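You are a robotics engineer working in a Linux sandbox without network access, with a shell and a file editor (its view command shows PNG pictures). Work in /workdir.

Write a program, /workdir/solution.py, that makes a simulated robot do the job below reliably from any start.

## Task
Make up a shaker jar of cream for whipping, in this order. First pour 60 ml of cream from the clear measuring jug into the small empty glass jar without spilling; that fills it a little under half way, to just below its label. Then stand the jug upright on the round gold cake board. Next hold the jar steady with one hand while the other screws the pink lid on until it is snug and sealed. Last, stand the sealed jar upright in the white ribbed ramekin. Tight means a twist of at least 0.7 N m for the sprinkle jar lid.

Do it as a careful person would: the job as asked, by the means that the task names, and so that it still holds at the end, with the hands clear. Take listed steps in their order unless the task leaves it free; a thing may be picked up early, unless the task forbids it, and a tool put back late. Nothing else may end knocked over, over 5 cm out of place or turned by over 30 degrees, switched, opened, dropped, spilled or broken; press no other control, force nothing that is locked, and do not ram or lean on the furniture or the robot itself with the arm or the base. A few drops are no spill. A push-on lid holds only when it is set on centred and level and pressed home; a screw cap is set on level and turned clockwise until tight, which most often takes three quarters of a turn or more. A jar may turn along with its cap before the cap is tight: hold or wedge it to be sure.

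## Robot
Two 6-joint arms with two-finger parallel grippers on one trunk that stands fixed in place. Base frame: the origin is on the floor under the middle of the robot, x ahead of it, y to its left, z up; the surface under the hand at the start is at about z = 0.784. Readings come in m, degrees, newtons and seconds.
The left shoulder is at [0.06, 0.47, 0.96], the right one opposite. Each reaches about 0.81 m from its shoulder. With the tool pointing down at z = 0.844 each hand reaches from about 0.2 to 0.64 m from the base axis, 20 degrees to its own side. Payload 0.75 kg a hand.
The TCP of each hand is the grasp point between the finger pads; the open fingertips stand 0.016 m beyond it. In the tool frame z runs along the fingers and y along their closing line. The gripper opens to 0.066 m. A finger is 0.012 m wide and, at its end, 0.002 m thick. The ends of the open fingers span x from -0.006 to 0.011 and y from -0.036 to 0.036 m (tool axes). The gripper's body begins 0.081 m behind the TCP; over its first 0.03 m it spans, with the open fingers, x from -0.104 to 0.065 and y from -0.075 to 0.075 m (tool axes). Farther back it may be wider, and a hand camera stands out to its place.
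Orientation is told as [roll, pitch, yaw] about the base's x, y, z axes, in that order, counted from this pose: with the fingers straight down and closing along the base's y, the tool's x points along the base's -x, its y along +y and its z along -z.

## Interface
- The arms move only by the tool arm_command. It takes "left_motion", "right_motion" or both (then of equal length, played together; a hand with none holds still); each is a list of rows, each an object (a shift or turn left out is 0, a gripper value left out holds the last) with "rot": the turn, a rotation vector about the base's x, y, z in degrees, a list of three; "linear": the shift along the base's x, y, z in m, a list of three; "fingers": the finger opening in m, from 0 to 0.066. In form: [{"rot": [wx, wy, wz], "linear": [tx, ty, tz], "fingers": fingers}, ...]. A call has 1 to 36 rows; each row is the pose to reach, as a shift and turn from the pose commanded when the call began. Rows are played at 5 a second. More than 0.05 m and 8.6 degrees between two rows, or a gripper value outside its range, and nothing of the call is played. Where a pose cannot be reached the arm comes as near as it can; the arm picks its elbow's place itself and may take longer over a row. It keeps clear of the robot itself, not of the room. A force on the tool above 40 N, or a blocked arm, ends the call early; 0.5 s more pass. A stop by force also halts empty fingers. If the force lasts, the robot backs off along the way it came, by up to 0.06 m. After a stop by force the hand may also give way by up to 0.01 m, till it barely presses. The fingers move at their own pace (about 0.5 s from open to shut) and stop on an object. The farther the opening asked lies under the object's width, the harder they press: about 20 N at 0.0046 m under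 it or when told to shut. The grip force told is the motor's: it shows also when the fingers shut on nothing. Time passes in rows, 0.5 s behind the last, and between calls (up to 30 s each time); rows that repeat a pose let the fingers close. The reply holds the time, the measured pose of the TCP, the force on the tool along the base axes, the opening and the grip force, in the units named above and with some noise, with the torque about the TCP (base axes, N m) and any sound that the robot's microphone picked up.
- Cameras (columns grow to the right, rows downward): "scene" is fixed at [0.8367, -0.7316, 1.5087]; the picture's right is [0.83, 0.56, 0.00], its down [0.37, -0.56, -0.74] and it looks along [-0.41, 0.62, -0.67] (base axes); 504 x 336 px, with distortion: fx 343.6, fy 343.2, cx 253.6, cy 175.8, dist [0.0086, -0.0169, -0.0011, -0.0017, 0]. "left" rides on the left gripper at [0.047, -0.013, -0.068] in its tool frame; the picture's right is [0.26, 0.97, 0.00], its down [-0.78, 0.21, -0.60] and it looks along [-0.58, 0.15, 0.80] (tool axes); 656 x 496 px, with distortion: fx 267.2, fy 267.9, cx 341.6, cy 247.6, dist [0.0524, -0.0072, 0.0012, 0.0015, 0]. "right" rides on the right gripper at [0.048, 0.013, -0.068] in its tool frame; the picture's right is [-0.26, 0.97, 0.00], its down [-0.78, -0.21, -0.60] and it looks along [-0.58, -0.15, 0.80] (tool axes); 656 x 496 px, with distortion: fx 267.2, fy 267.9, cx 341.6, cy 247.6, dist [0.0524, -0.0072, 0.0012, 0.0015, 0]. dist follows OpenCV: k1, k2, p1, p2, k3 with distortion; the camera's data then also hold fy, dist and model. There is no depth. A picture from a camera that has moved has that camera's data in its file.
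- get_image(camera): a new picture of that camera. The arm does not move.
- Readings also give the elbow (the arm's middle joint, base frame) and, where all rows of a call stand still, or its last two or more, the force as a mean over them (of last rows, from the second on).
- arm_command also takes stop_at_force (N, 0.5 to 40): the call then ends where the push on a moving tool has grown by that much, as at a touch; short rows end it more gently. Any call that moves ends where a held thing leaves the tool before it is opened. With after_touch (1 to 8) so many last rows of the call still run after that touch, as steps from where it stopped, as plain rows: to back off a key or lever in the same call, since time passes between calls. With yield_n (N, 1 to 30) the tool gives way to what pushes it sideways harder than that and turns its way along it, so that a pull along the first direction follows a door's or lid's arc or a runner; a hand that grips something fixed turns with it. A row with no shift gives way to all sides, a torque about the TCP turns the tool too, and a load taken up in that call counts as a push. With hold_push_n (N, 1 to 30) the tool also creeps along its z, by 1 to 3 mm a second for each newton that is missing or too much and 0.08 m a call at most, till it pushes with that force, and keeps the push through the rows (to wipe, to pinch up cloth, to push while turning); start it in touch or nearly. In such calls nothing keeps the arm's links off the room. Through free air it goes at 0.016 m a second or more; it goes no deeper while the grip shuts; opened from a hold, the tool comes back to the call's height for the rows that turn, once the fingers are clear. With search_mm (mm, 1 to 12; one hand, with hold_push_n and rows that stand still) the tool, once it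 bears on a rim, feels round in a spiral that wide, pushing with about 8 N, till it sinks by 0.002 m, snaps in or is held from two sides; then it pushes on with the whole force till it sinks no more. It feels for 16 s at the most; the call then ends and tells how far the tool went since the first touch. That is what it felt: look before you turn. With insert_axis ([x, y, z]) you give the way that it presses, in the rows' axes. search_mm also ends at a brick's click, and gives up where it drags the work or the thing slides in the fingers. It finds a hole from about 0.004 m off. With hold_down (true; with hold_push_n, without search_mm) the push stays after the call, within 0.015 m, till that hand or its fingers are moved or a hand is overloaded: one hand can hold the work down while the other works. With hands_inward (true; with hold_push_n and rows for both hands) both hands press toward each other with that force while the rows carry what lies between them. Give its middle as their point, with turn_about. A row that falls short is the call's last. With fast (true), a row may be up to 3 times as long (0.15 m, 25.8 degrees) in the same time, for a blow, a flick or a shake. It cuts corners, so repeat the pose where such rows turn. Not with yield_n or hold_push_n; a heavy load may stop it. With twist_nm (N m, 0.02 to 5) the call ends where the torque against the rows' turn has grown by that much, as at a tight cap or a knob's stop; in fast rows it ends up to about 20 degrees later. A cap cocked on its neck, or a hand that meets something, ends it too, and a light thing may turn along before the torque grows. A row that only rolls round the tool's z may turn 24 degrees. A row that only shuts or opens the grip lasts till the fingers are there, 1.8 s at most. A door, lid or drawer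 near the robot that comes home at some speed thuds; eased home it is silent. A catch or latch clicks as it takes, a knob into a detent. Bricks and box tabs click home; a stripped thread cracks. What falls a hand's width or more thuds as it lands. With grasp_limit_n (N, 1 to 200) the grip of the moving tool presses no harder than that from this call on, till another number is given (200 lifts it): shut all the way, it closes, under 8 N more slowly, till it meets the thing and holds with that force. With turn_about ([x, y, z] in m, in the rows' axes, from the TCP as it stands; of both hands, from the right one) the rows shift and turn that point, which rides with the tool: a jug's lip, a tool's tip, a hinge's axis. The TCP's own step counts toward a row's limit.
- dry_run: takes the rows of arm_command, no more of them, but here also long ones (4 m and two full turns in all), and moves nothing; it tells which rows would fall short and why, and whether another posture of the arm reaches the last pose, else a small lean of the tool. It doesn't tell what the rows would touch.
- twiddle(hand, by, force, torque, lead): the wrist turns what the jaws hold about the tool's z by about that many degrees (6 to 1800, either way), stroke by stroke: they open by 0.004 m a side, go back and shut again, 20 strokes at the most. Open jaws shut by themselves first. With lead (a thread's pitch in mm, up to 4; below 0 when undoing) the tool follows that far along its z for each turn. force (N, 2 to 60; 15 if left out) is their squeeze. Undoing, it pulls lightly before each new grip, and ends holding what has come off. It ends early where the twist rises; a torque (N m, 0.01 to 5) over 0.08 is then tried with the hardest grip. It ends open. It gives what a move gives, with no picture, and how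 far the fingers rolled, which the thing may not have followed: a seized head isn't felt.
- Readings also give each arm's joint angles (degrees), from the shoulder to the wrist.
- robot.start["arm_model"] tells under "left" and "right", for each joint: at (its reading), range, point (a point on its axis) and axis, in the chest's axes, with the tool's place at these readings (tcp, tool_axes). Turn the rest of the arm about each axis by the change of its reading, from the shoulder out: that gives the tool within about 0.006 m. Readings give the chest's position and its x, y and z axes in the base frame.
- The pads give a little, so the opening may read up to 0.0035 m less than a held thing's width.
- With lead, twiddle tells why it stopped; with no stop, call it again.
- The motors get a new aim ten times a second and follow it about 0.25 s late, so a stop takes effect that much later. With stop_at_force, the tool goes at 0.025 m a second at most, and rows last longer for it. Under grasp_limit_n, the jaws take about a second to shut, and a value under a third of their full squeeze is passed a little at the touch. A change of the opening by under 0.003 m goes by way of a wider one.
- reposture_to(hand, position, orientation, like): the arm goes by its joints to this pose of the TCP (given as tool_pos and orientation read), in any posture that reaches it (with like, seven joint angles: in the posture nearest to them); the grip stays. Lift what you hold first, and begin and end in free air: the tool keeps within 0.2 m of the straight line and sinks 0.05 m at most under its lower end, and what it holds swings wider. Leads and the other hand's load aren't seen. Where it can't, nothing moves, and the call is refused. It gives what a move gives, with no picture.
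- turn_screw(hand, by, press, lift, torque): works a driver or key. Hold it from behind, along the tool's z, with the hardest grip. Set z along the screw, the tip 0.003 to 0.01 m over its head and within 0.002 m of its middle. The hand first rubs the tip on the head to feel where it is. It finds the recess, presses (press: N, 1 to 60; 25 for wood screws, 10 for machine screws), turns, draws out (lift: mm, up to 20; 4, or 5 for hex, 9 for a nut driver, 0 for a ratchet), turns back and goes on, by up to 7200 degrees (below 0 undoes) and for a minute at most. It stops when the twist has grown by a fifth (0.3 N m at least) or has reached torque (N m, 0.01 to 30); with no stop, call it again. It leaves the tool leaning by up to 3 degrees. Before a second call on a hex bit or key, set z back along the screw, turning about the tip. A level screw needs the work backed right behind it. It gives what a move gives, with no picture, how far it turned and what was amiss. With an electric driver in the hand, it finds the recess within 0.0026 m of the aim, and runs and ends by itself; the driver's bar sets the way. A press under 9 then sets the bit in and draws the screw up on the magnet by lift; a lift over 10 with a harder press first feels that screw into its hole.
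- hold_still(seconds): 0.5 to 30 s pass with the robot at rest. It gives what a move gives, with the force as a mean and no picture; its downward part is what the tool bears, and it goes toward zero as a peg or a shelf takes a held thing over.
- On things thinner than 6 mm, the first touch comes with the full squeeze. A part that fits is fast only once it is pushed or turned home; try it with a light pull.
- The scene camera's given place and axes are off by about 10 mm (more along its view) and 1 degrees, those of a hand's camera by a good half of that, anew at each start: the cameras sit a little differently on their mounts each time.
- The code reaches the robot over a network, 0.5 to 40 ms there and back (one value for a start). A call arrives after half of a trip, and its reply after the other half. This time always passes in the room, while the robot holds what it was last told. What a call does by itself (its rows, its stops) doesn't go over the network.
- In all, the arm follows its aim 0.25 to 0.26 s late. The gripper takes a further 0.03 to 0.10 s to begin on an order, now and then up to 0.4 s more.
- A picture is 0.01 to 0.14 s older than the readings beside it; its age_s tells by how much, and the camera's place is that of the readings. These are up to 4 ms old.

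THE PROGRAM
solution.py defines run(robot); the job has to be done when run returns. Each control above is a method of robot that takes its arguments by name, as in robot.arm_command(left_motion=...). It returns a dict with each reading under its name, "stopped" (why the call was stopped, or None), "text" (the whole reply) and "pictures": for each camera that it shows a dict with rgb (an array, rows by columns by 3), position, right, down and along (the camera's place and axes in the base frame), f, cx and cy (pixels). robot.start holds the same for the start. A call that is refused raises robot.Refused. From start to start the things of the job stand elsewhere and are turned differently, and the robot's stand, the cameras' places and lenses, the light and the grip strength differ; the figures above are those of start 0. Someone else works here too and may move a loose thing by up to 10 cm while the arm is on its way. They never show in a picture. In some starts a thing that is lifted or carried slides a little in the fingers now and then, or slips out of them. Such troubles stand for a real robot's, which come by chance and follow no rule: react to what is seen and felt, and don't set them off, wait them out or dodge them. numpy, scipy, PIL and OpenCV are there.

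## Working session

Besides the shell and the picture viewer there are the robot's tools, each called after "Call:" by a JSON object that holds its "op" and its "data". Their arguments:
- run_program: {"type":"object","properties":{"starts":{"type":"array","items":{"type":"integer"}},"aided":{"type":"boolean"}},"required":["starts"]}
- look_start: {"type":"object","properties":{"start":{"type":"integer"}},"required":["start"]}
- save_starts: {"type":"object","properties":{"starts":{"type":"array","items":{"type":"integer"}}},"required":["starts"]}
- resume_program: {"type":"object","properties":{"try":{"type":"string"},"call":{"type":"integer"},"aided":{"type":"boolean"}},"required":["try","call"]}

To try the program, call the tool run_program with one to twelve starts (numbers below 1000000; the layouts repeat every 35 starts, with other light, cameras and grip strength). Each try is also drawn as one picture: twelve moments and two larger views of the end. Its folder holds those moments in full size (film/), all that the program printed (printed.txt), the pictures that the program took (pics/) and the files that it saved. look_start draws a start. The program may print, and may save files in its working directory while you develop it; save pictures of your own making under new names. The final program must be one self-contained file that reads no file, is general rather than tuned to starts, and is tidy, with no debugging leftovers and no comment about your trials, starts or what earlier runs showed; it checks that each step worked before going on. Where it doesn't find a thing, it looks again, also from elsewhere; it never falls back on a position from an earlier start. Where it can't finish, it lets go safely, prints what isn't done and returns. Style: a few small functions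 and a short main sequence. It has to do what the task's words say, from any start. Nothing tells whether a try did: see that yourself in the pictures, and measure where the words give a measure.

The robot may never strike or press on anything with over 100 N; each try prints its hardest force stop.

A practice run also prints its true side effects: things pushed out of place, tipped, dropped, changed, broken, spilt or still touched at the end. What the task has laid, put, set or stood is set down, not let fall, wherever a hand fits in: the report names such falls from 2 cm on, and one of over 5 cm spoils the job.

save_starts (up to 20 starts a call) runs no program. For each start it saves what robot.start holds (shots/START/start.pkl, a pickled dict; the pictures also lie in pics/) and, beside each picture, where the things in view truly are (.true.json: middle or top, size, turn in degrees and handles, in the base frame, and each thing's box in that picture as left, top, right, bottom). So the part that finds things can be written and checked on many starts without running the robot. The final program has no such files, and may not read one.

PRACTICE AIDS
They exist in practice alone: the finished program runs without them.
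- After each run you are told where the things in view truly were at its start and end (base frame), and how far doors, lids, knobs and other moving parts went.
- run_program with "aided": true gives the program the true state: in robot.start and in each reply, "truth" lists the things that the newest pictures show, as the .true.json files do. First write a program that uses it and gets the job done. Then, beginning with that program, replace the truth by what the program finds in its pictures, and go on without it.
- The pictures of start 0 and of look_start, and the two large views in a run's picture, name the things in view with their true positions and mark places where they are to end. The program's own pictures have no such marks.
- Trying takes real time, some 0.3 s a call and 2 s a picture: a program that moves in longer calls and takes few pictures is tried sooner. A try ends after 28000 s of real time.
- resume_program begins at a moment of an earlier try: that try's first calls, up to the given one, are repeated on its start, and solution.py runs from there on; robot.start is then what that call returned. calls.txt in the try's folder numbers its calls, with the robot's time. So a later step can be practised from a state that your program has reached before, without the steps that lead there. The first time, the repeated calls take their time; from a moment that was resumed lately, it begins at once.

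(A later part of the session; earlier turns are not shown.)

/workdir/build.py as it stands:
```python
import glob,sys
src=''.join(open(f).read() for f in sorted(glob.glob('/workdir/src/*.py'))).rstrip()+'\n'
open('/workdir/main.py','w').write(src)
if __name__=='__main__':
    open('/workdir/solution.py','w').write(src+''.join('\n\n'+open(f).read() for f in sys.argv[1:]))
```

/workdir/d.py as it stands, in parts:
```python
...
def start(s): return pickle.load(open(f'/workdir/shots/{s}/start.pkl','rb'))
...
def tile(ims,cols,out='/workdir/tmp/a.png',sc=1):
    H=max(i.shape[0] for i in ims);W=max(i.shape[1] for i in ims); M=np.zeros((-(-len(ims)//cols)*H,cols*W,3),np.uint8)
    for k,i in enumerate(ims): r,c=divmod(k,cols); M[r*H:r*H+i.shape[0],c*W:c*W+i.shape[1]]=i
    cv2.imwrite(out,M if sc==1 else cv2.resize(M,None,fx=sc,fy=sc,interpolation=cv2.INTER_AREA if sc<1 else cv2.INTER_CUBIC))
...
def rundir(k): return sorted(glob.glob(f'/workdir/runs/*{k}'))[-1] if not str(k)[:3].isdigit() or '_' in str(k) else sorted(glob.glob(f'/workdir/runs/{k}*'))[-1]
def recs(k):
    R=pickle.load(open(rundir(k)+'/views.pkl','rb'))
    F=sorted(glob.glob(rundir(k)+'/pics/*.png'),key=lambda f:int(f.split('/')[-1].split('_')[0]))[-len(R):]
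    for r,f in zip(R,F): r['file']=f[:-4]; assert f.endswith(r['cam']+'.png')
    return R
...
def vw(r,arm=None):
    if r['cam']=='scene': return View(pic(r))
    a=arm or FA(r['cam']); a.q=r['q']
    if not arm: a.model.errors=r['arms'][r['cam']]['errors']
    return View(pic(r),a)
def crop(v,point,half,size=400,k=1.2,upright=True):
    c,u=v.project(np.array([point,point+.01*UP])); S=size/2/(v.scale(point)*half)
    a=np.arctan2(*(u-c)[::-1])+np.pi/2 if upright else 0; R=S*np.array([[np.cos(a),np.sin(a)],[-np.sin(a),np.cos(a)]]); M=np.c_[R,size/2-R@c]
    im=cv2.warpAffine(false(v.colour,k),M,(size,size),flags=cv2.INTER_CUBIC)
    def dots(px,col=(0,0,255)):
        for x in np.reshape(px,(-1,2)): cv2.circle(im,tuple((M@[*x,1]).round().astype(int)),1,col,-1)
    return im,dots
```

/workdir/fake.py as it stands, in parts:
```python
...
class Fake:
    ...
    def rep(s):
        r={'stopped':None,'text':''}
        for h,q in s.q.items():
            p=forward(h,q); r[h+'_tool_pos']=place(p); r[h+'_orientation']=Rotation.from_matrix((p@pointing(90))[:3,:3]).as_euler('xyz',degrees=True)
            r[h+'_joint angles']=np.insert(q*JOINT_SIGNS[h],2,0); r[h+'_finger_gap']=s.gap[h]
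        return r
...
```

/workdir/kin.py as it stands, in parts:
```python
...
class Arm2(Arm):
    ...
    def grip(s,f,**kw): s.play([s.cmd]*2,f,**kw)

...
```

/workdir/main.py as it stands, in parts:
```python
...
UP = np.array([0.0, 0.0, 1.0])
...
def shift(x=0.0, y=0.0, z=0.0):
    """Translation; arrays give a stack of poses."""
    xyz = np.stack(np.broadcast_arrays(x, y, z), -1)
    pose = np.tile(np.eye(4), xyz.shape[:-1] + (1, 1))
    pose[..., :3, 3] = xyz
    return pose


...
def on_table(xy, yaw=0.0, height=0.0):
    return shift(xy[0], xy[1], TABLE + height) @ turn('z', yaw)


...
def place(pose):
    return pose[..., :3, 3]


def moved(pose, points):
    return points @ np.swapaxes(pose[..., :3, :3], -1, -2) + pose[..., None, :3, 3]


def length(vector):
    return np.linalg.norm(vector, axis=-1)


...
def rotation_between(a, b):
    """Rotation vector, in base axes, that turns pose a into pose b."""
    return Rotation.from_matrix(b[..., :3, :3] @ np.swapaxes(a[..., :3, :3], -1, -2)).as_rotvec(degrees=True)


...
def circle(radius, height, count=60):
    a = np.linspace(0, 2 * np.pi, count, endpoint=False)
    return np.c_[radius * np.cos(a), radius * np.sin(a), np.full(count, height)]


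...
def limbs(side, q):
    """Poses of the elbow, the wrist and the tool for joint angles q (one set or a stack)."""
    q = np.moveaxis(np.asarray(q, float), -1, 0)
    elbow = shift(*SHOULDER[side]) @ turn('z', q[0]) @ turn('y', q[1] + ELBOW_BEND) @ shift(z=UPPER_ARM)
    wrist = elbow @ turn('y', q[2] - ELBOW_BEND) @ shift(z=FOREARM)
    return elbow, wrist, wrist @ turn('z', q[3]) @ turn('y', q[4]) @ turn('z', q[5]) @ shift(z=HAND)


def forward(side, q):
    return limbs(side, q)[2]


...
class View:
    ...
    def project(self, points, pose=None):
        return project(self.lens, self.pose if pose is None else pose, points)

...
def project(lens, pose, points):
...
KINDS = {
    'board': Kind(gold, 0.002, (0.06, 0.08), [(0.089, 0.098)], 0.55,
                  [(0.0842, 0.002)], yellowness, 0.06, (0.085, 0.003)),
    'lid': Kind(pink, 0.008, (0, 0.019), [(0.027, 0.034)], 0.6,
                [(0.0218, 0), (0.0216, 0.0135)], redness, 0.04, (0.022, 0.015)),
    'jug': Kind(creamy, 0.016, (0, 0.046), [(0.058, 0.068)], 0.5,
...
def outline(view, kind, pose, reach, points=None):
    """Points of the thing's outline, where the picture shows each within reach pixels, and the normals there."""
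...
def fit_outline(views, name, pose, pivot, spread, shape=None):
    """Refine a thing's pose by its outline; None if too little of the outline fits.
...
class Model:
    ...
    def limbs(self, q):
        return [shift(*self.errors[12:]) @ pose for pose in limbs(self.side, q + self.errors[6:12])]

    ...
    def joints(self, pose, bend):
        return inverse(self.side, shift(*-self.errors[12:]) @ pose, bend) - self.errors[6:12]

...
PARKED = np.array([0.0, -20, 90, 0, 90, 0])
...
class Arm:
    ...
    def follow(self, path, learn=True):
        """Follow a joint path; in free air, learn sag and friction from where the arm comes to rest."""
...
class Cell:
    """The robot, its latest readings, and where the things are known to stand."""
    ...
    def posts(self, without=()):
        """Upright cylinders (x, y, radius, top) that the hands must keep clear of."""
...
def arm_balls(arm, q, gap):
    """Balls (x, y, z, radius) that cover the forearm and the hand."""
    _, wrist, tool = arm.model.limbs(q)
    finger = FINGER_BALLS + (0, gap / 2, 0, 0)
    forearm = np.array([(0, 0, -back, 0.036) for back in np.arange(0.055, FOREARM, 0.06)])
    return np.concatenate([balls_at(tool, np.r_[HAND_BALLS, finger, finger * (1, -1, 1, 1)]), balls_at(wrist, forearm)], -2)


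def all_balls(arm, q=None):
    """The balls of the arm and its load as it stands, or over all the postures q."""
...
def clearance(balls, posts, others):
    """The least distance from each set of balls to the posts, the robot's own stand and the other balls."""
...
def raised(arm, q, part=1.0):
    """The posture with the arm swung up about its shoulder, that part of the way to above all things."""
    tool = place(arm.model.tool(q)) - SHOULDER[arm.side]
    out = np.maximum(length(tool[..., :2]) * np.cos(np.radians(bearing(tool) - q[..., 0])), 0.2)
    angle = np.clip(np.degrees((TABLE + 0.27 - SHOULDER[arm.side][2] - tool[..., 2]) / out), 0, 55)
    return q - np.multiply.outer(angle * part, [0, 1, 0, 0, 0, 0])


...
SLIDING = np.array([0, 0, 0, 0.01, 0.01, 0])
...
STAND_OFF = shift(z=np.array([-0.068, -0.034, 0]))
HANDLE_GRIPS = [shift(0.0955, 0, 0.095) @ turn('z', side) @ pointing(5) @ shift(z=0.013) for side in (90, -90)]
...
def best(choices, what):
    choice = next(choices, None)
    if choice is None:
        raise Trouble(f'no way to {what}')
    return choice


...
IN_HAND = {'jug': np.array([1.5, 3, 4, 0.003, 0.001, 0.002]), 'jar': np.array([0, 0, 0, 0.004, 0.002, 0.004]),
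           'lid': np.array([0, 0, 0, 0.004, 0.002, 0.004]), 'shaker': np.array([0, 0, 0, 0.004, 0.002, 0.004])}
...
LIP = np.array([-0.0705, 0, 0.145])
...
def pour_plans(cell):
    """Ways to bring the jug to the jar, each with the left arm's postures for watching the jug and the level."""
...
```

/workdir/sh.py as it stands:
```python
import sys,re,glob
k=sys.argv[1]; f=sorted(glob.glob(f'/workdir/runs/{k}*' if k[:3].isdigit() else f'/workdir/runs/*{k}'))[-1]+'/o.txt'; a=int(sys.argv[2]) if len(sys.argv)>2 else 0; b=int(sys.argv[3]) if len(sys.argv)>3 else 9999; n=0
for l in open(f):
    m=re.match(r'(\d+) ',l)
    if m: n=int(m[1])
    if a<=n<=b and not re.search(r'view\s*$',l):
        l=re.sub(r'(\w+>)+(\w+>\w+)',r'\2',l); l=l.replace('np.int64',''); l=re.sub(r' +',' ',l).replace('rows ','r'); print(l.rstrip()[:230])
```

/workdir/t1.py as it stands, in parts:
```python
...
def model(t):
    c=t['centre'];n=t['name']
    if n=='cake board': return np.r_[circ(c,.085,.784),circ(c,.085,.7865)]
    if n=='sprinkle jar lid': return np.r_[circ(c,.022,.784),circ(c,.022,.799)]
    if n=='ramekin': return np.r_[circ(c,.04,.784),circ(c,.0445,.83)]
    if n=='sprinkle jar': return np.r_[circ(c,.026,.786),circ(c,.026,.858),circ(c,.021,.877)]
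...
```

```bash
cd /workdir && python sh.py 016_start34 66 | head -50 | grep -v '^ *File\|~~~'; echo; python sh.py 016_start11 66 | head -16; tail -3 runs/016_start34/calls.txt | cut -c1-400
```

```text
68 68.7 r travel>jump r0 p [ 391.9 -114.4 413.7] q6 -154 gap 66.0 0N tz 0.06
71 72.4 r travel>jump r0 p [ 364.5 -469.2 393.6] q6 -0 gap 66.0 0N tz 0.00
 CALIB {'board': 0.28, 'jar': 0.26, 'jug': 0.34, 'lid': 0.31} [-1.6 -0.4 -0.2 1.7 0.5 -0.7 1.5 -1.5 -0.1 -1.7 0.3 0.1 2.3 0.4 -1.5] [-0.7 0.3 0.3 0.5 -0.6 -0.2 3.5 0.5 -0. -2.6 -1.3 1. -2.3 -0.4 -1. ]
 FIT board ((1260), 1266) [ 0. 0. 0. -2. -0.8 0. ] ~board(628.0,-233.8,0.0 y0.0 t0.0)
 FIT ramekin ((719), 754) [0. 0. 0. 2.3 1.3 0. ] ~ramekin(566.3,155.3,23.0 y0.0 t0.0)
 FIT jug ((1861), 1977) [ 0. 0. 0. -1.7 3.5 0. ] ~jug(397.0,-124.5,72.5 y0.0 t0.0)
 FIT jar ((1267), 1267) [ 0. 0. 0. -0.2 -0.4 0. ] ~jar(397.6,23.8,46.5 y0.0 t0.0)
 FIT lid ((1230), 1332) [ 0. 0. 0. -1.5 1.2 0. ] ~lid(404.5,135.2,7.5 y0.0 t0.0)
 STOCK ~board(628.0,-233.8,0.0 y0.0 t0.0) ~ramekin(566.3,155.3,23.0 y0.0 t0.0) ~jug(367.8,-121.7,72.5 y169.0 t0.0) ~jar(397.6,23.8,46.5 y0.0 t0.0) ~lid(404.5,135.2,7.5 y0.0 t0.0) clutter [[685, 33, 26, 60], [376, 261, 65, 100], [4
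 TRUE {'jug': (0.365, -0.117, 0.856, 169.0, 0), 'jar': (0.394, 0.028, 0.83, -94.0, 0), 'board': (0.625, -0.228, 0.785, 171.0, 0), 'ramekin': (0.562, 0.16, 0.807, 10.0, 0), 'lid': (0.4, 0.139, 0.791, -90.0, 0), 'cup': (0.68, 0.039,
STEP pour_cream real 119s
 PLAN lid left +1 ['LID0'] [404.5 135.2]->[420. 110.] turn -17 h18 r10
72 77.8 l grasp>set_fingers r2 p [365.9 462.8 394. ] q6 -0 gap 66.0 0N tz 0.03
73 80.2 r travel>jump r0 p [258.1 39.7 278.4] q6 -72 gap 66.0 0N tz -0.44
74 82.1 r travel>swing r7 p [256.3 49.3 185.9] q6 -73 gap 66.0 0N tz 0.16
75 83.7 l travel>jump r0 p [401. 140.3 273.6] q6 75 gap 66.0 0N tz 0.04
76 86.9 l travel>swing r13 p [405.8 135.6 83. ] q6 75 gap 66.0 0N tz -0.01
 FIT lid ((62), 62) [ 0. 0. 0. -0.1 -1.2 0. ] ~lid(403.4,136.0,7.5 y0.0 t0.0)
79 89.7 l grasp>glide r6 p [404.3 136.3 50.9] q6 75 gap 66.0 0N tz 0.00
80 91.0 l grasp>settle r4 p [404.1 134.7 52.3] q6 75 gap 66.0 0N tz -0.02
 FIT lid ((62), 62) [ 0. 0. 0. 0.2 -1.2 0. ] ~lid(403.7,136.0,7.5 y0.0 t0.0)
83 94.4 l grasp>glide r9 p [404.5 136.2 16.9] q6 75 gap 66.0 0N tz 0.03
84 96.1 l grasp>set_fingers r2 p [404.4 136.3 16.9] q6 75 gap 41.9 33N tz 0.01
85 98.3 l pick_up>glide r8 p [405. 135.1 35. ] q6 75 gap 41.9 33N tz 0.01 ~lid(405.0,135.1,24.5 y-120.0 t0.1) lid(400,138,26 y-90 t0)
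 FIT lid ((41), 41) [ 0. 0. 0. -1.4 -1.5 -2.3] ~lid(403.0,134.6,26.9 y-120.0 t0.1)
88 101.3 r travel>swing r7 p [256.1 42.5 267.2] q6 -73 gap 66.0 0N tz 0.26
89 102.4 r travel>jump r0 p [255.9 55. 277.8] q6 -77 gap 66.0 0N tz 0.35
90 104.3 r travel>swing r7 p [256.1 65.1 189.9] q6 -77 gap 66.0 0N tz -0.32
 PLAN lid left +1 ['LID0'] [404.5 135.2]->[420. 110.] turn -17 h18 r10
91 106.8 l transfer>carry r10 p [421. 110.9 35.2] q6 91 gap 41.9 33N tz -0.08 ~lid(418.8,111.1,27.0 y-136.8 t0.3) lid(416,114,26 y-107 t0)
 FIT lid ((42), 42) [ 0. 0. 0. -1.3 0.1 -0.6] ~lid(418.2,109.9,27.8 y-136.8 t0.3)
94 109.6 l put_down>glide r6 p [423.7 110. 22.8] q6 91 gap 41.9 33N tz 0.03 ~lid(420.8,109.1,15.2 y-136.7 t0.3) lid(419,113,13 y-107 t0)
95 111.9 l put_down>glide r9 p [424.2 110.1 16.8] q6 91 gap 41.9 33N tz -0.03 ~lid(421.4,109.2,9.2 y-136.8 t0.5) lid(419,114,7 y-107 t1)
96 113.0 l let_go>set_fingers r2 p [424.1 110. 16.8] q6 91 gap 65.9 0N tz -0.04 ~lid(421.3,109.1,9.2 y-136.8 t0.5) lid(419,114,7 y-107 t0)
97 115.3 l let_go>glide r9 p [423.4 110.3 82.9] q6 91 gap 65.9 0N tz 0.03
 FIT lid ((62), 62) [0. 0. 0. 0.7 1.6 0. ] ~lid(422.6,110.4,7.5 y-136.8 t0.0)
100 118.3 r travel>swing r7 p [255.4 58.8 267.2] q6 -77 gap 66.0 0N tz 0.11
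101 120.7 r travel>jump r0 p [ 366. -481.9 398.3] q6 -1 gap 66.0 0N tz -0.03
102 123.6 l travel>swing r12 p [421.9 112.4 273.3] q6 91 gap 65.9 0N tz -0.03
103 125.5 l travel>jump r0 p [368.7 461.3 393.8] q6 0 gap 65.9 0N tz -0.07
 PLAN jug right -1 ['HANDLE1'] [ 382.3 -124.5]->[289.1 -15.7] turn 31 h27 r18
104 127.1 r grasp>set_fingers r2 p [ 364.9 -481.6 397.8] q6 -0 gap 34.1 0N tz 0.01
105 129.0 l travel>jump r0 p [350.3 -13.5 272.7] q6 17 gap 65.9 0N tz 0.03
106 131.1 l travel>swing r8 p [355.8 -23.6 158.1] q6 17 gap 65.9 0N tz 0.01
TROUBLE reposture_to was refused: it found no way there; nothing moved @ travel>jump
Traceback (most recent call last):

68 68.2 r travel>jump r0 p [ 529.9 -240.9 293.9] q6 160 gap 66.1 0N tz -0.19
71 72.1 r travel>jump r0 p [ 366. -469.1 394.8] q6 1 gap 66.1 0N tz -0.03
 CALIB {'board': 0.17, 'jar': 0.26, 'jug': 0.33, 'lid': 0.21} [-0.3 1.2 0.8 1.7 -0.6 -1.6 1. -1.7 3.1 -0.1 -0.2 -0.6 0.3 0.6 -0.7] [ 0.4 -0.5 -0.3 -1.1 -0.8 1.1 -0.3 0. -1.7 0.7 0. 0.5 -0.3 -0.6 -1.8]
 FIT board ((1099), 1099) [ 0. 0. 0. 1.2 -0.7 0. ] ~board(598.2,-92.7,0.0 y0.0 t0.0)
 FIT ramekin ((523), 534) [0. 0. 0. 3.5 1.2 0. ] ~ramekin(585.0,207.7,23.0 y0.0 t0.0)
 FIT jug ((1716), 1870) [0. 0. 0. 1. 1.3 0. ] ~jug(267.7,-72.7,72.5 y0.0 t0.0)
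 FIT jar ((1201), 1251) [0. 0. 0. 0.8 0.7 0. ] ~jar(307.4,74.5,46.5 y0.0 t0.0)
 FIT lid ((1353), 1364) [ 0. 0. 0. -1.2 -0.3 0. ] ~lid(398.8,229.7,7.5 y0.0 t0.0)
 STOCK ~board(598.2,-92.7,0.0 y0.0 t0.0) ~ramekin(585.0,207.7,23.0 y0.0 t0.0) ~jug(267.5,-70.4,72.5 y9.0 t0.0) ~jar(307.4,74.5,46.5 y0.0 t0.0) ~lid(398.8,229.7,7.5 y0.0 t0.0) clutter [[877, 62, 32, 60], [890, 90, 2, 60], [678, 130
 TRUE {'jug': (0.267, -0.072, 0.856, 8.0, 0), 'jar': (0.308, 0.072, 0.83, -49.0, 0), 'board': (0.598, -0.096, 0.785, -1.0, 0), 'ramekin': (0.587, 0.204, 0.807, -88.0, 0), 'lid': (0.4, 0.227, 0.791, -90.0, 0), 'cup': (0.68, 0.127, 
STEP pour_cream real 116s
 PLAN lid left +1 ['LID1'] [398.8 229.7]->[390. 200.] turn -11 h18 r20
72 77.7 l grasp>set_fingers r2 p [360. 472.8 390.6] q6 0 gap 66.1 0N tz -0.02
73 79.7 r travel>jump r0 p [455.4 5.3 270.7] q6 94 gap 66.1 0N tz 0.37
74 81.0 r travel>swing r4 p [458.8 8.9 252.7] q6 94 gap 66.1 0N tz -0.28
75 83.5 l travel>jump r0 p [396.1 200.6 276.6] q6 -140 gap 66.1 0N tz -0.10
104 127.1 s arm_command
105 129.0 s reposture_to
106 131.1 s arm_command
```

```bash
cd /workdir && cat > t14.py <<'E'
from d import *
R=recs('016_start11')
ims=[]
for r in R[-3:]:
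    v=vw(r); ims.append(cv2.imread(r['file']+'.png'))
    im,dots=crop(v,np.array([.4,.229,.80]),.06,496); ims.append(im)
tile(ims,2,sc=.7)
E
python t14.py
```

```text
(no output)
```

View /workdir/tmp/a.png

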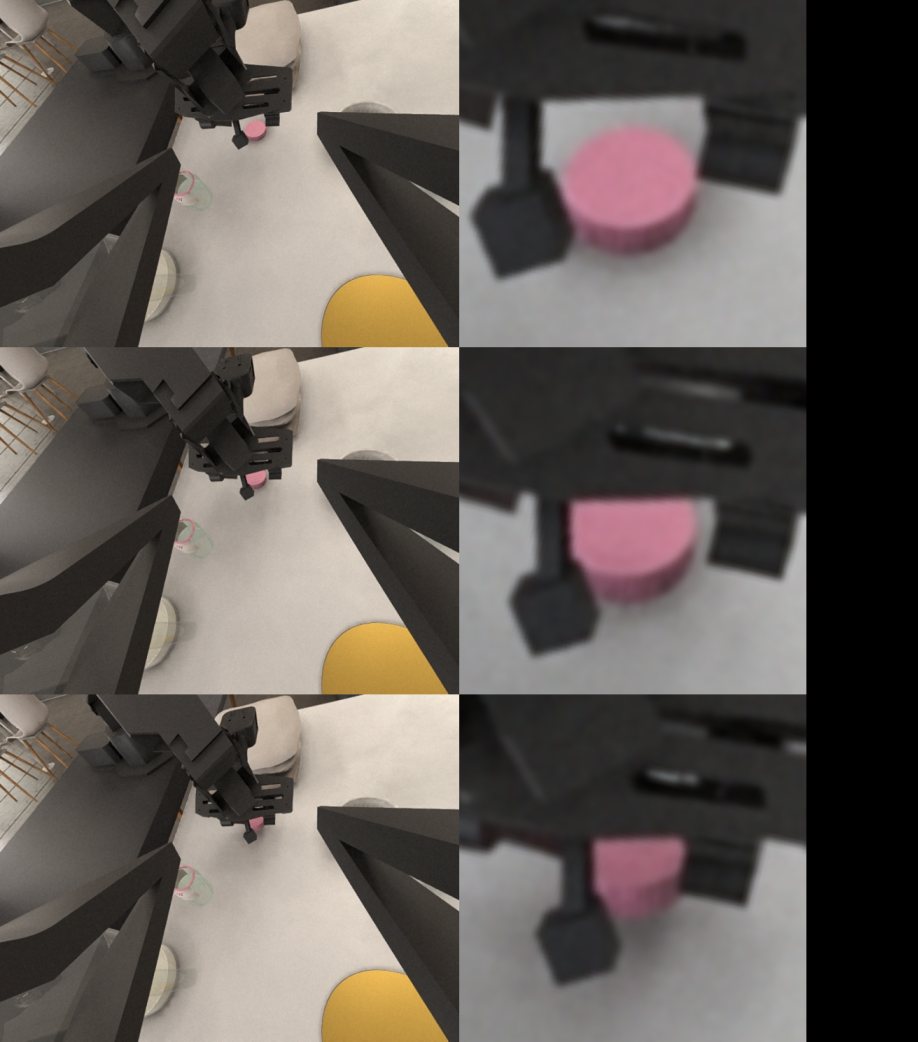

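```bash
cd /workdir && ls runs; cat > t14.py <<'E'
from d import *
ims=[]
for k in ['015_start6','015_start0','016_start0','016_start27']:
    try: R=recs(k)
    except Exception as e: print(k,e); continue
    L=[r for r in R if 'fill' in r['tag']]
    if not L: continue
    for r in (L[0],L[len(L)*2//3],L[-1]):
        v=vw(r); jar=r['things']['jar']
        im,dots=crop(v,place(jar)+.05*UP,.075,420)
        p,f,n=outline(v,KINDS['jar'],jar,5); dots(f,(0,255,0))
        pose=fit_outline([v],'jar',jar,jar,SLIDING); print(k,fit_outline.last)
        ims.append(im)
tile(ims,3,sc=.85)
E
python t14.py
```

```text
003_start0
004_start0
004_start1
005_start16
006_start16
007_start16
007_start22
007_start41
008_start16
009_start16
010_start16
011_start41
012_start41
013_start41
014_start0
014_start6
015_start0
015_start6
016_start0
016_start11
016_start27
016_start34
015_start6 (np.int64(34), 46, array([ 0.   ,  0.   ,  0.   ,  0.002, -0.001,  0.   ]))
015_start6 (np.int64(33), 48, array([ 0.   ,  0.   ,  0.   ,  0.001, -0.001,  0.   ]))
015_start6 (np.int64(32), 47, array([ 0.   ,  0.   ,  0.   ,  0.002, -0.001,  0.   ]))
016_start27 (np.int64(4), 14, array([ 0.   ,  0.   ,  0.   ,  0.006, -0.015,  0.   ]))
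016_start27 (np.int64(7), 19, array([ 0.   ,  0.   ,  0.   ,  0.019, -0.014,  0.   ]))
016_start27 (np.int64(2), 14, array([ 0.   ,  0.   ,  0.   , -0.   , -0.016,  0.   ]))
```

View /workdir/tmp/a.png

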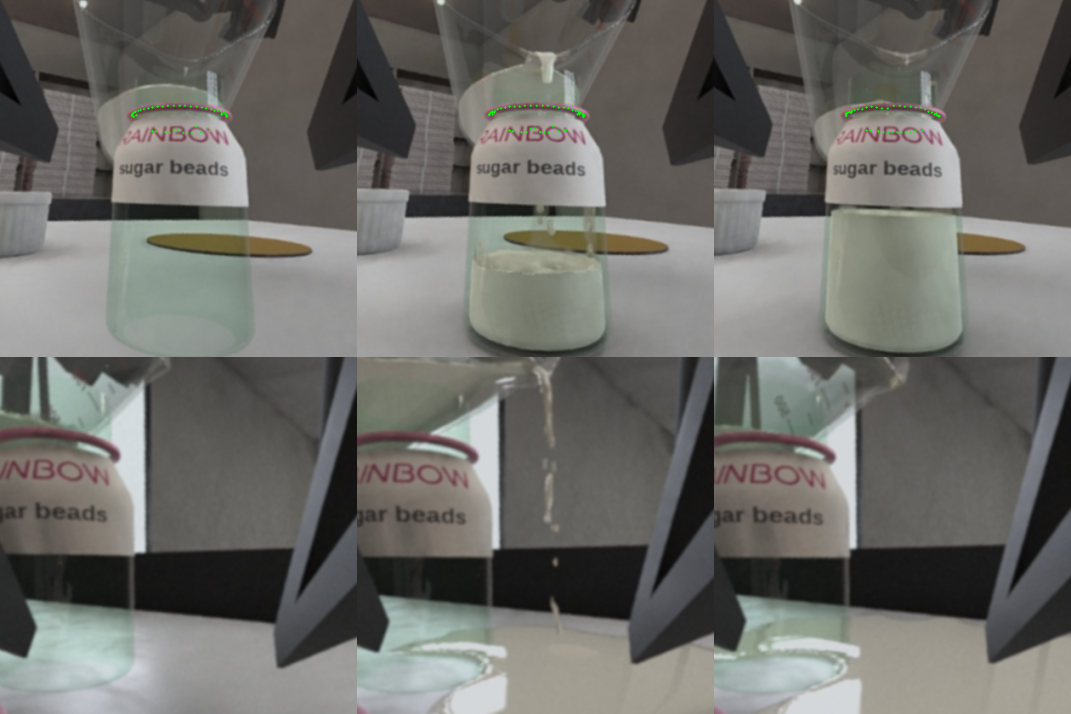

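```bash
cd /workdir && for d in runs/01[3-6]*; do echo $d; grep -oh 'gap [0-9.]* [1-9][0-9]N' $d/o.txt 2>/dev/null | sort | uniq -c | sort -rn | head -4 | tr '\n' ';'; echo; done; ls runs/013_start41 runs/016_start0; tail -30 runs/013_start41/printed.txt | cut -c1-260
```

```text
runs/013_start41

runs/014_start0
      3 gap 17.5 20N;
runs/014_start6

runs/015_start0
      2 gap 18.1 20N;      1 gap 17.8 20N;
runs/015_start6
     31 gap 4.3 23N;      4 gap 42.5 23N;      2 gap 4.3 24N;      1 gap 42.5 24N;
runs/016_start0
      4 gap 18.4 20N;      2 gap 18.1 20N;      1 gap 18.4 21N;
runs/016_start11
      1 gap 42.5 31N;      1 gap 42.5 30N;
runs/016_start27
     25 gap 4.3 29N;      5 gap 4.7 29N;      5 gap 4.3 30N;      3 gap 4.3 28N;
runs/016_start34
      5 gap 41.9 33N;
runs/013_start41:
calls.txt
film
film.png
o.txt
printed.txt
solution.py

runs/016_start0:
calls.txt
film
film.png
follow.pkl
o.txt
pics
printed.txt
solution.py
state_0_look_around.pkl
state_71_pour_cream.pkl
views.pkl
```

```bash
cd /workdir && cat > t15.py <<'E'
from d import *
ims=[]
for k in ['015_start6','016_start27']:
    R=recs(k)
    for r in R:
        if 'inspect' in r['tag'] and r['arms']['right']['load']=='jug':
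            v=vw(r); a=r['arms']['right']; g=min(HANDLE_GRIPS,key=lambda g:length(rotation_between(g,a['grip'])))
            if length(rotation_between(g,a['grip']))>30: continue
            pose=a['pose']@np.linalg.inv(g)
            im,dots=crop(v,place(pose@shift(z=.06)),.11,420)
            sh=partial(cream_points,r['cream'])
            dots(v.project(moved(pose,sh(pose))),(255,0,0))
            p=fit_outline([v],'jug',pose,a['pose'],IN_HAND['jug'],sh); print(k,r['n'],fit_outline.last,r['truth']['jug'])
            if p is not None: dots(outline(v,KINDS['jug'],p,3,sh(p))[1],(0,0,255)); dots(v.project(moved(p,np.r_[circle(.06,.145),LIP[None]])),(0,255,0))
            ims.append(im)
tile(ims,4,sc=.85)
E
python t15.py
```

```text
015_start6 125 (np.int64(92), 92, array([ 0.011,  0.54 , -1.2  ,  0.002, -0.003,  0.   ])) (0.295, -0.104, 0.871, -8.0, 3)
015_start6 133 (np.int64(68), 72, array([ 0.574,  0.332, -3.173, -0.   , -0.003,  0.   ])) (0.447, 0.008, 0.877, -30.0, 1)
015_start6 139 (np.int64(36), 47, array([ 8.313, -0.926, -1.777, -0.   , -0.   , -0.016])) (0.435, 0.016, 0.927, -30.0, 53)
016_start27 89 (np.int64(91), 92, array([ 0.961,  0.467, -1.86 ,  0.   , -0.   ,  0.   ])) (0.4, -0.224, 0.87, -23.0, 2)
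016_start27 97 (np.int64(81), 83, array([ 0.626,  0.314, -2.623, -0.001,  0.   ,  0.   ])) (0.344, -0.054, 0.882, -80.0, 1)
016_start27 103 (np.int64(50), 52, array([ 0.118,  0.03 , -3.777,  0.002, -0.   ,  0.   ])) (0.341, -0.04, 0.929, -79.0, 54)
016_start27 169 (np.int64(78), 89, array([-3.592, -1.351,  1.06 ,  0.   ,  0.003, -0.   ])) (0.693, -0.19, 0.885, -93.0, 1)
```

View /workdir/tmp/a.png

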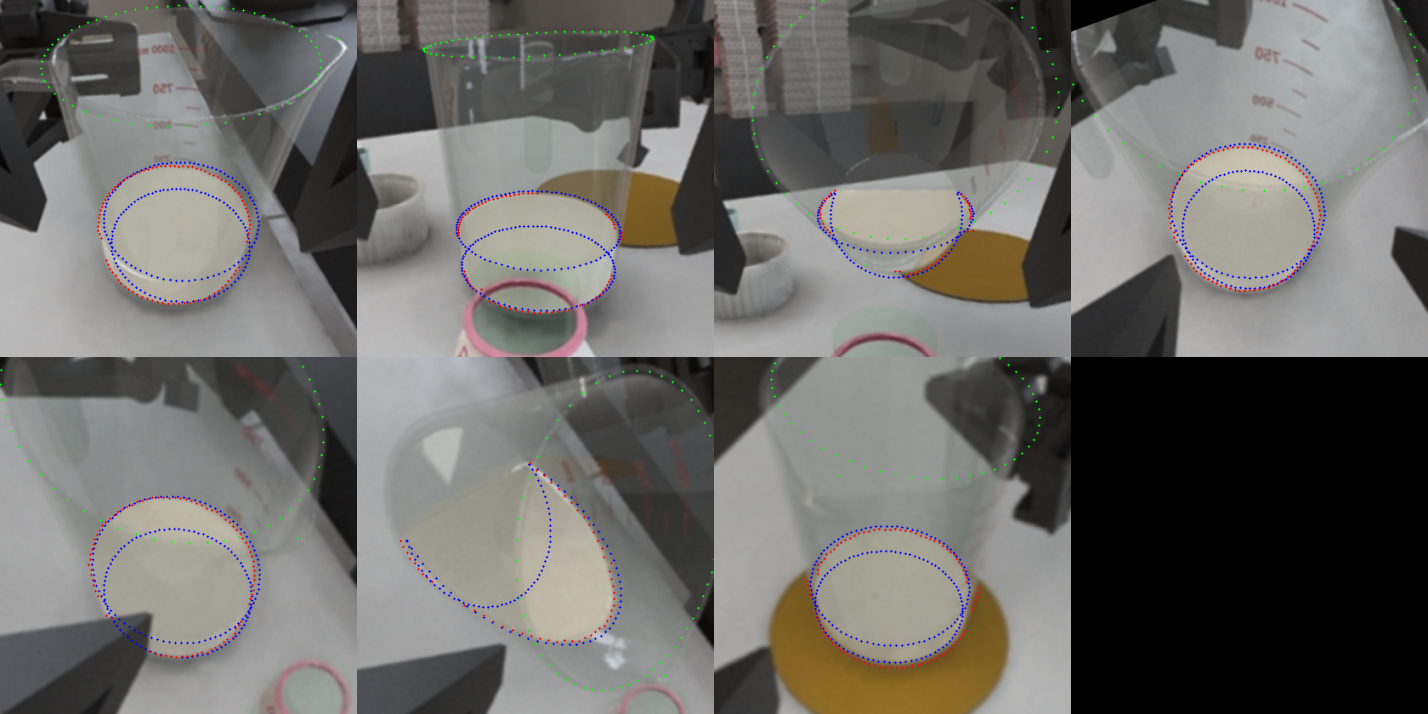

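```bash
cd /workdir && cat >> fake.py <<'E'
def load_state(run,tag='pour_cream'):
    c=Cell(Fake()); d,arms,n=pickle.load(open(sorted(glob.glob(rundir(run)+f'/state_*{tag}*.pkl'),key=lambda f:int(f.split('state_')[1].split('_')[0]))[-1],'rb')); vars(c).update(d)
    for a,(v,e) in zip(c.arms,arms): vars(a).update(v); a.model.errors=e; c.robot.q[a.side]=a.aim
    c.reply=c.robot.rep(); return c
E
cat > t14.py <<'E'
from fake import *
c=load_state('016_start34'); c.things['lid']=on_table((.42,.11))
p,hi,lo=best(pour_plans(c),'x')
F=pickle.load(open('runs/016_start34/follow.pkl','rb')); ql=F[-1]['q']; c.robot.q['left']=ql; c.reply=c.robot.rep()
q=c.right.model.joints(p.start@p.grip@STAND_OFF,p.bend); ab=raised(c.right,q[0]); print(q,ab,ql)
P=np.linspace(PARKED,ab,12); T=place(forward('right',P)); print(np.c_[T,length(T-np.linspace(T[0],T[-1],12)),clearance(arm_balls(c.right,P,.034),c.posts(),all_balls(c.left))])
print([place(x) for x in limbs('right',ab)])
E
python t14.py
```

```text
[[ 30.325  26.404 147.242 -42.625 -78.195   2.663]
 [ 36.179  28.018 142.251 -37.167 -75.249   4.522]
 [ 40.935  29.945 136.721 -32.896 -71.898   6.182]] [ 30.325  -1.886 147.242 -42.625 -78.195   2.663] [-58.9    36.823  59.277  -0.983  69.946  17.431]
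[[ 0.364 -0.47   1.177  0.     0.222]
 [ 0.409 -0.466  1.157  0.057  0.223]
 [ 0.449 -0.456  1.139  0.105  0.223]
 [ 0.481 -0.437  1.125  0.144  0.222]
 [ 0.504 -0.41   1.112  0.17   0.209]
 [ 0.515 -0.374  1.101  0.184  0.191]
 [ 0.514 -0.333  1.091  0.185  0.159]
 [ 0.497 -0.289  1.081  0.173  0.13 ]
 [ 0.466 -0.246  1.073  0.147  0.096]
 [ 0.422 -0.21   1.066  0.109  0.05 ]
 [ 0.366 -0.184  1.062  0.059  0.04 ]
 [ 0.305 -0.173  1.063  0.     0.061]]
[array([ 0.103, -0.445,  1.262]), array([ 0.25 , -0.359,  1.015]), array([ 0.305, -0.173,  1.063])]
```

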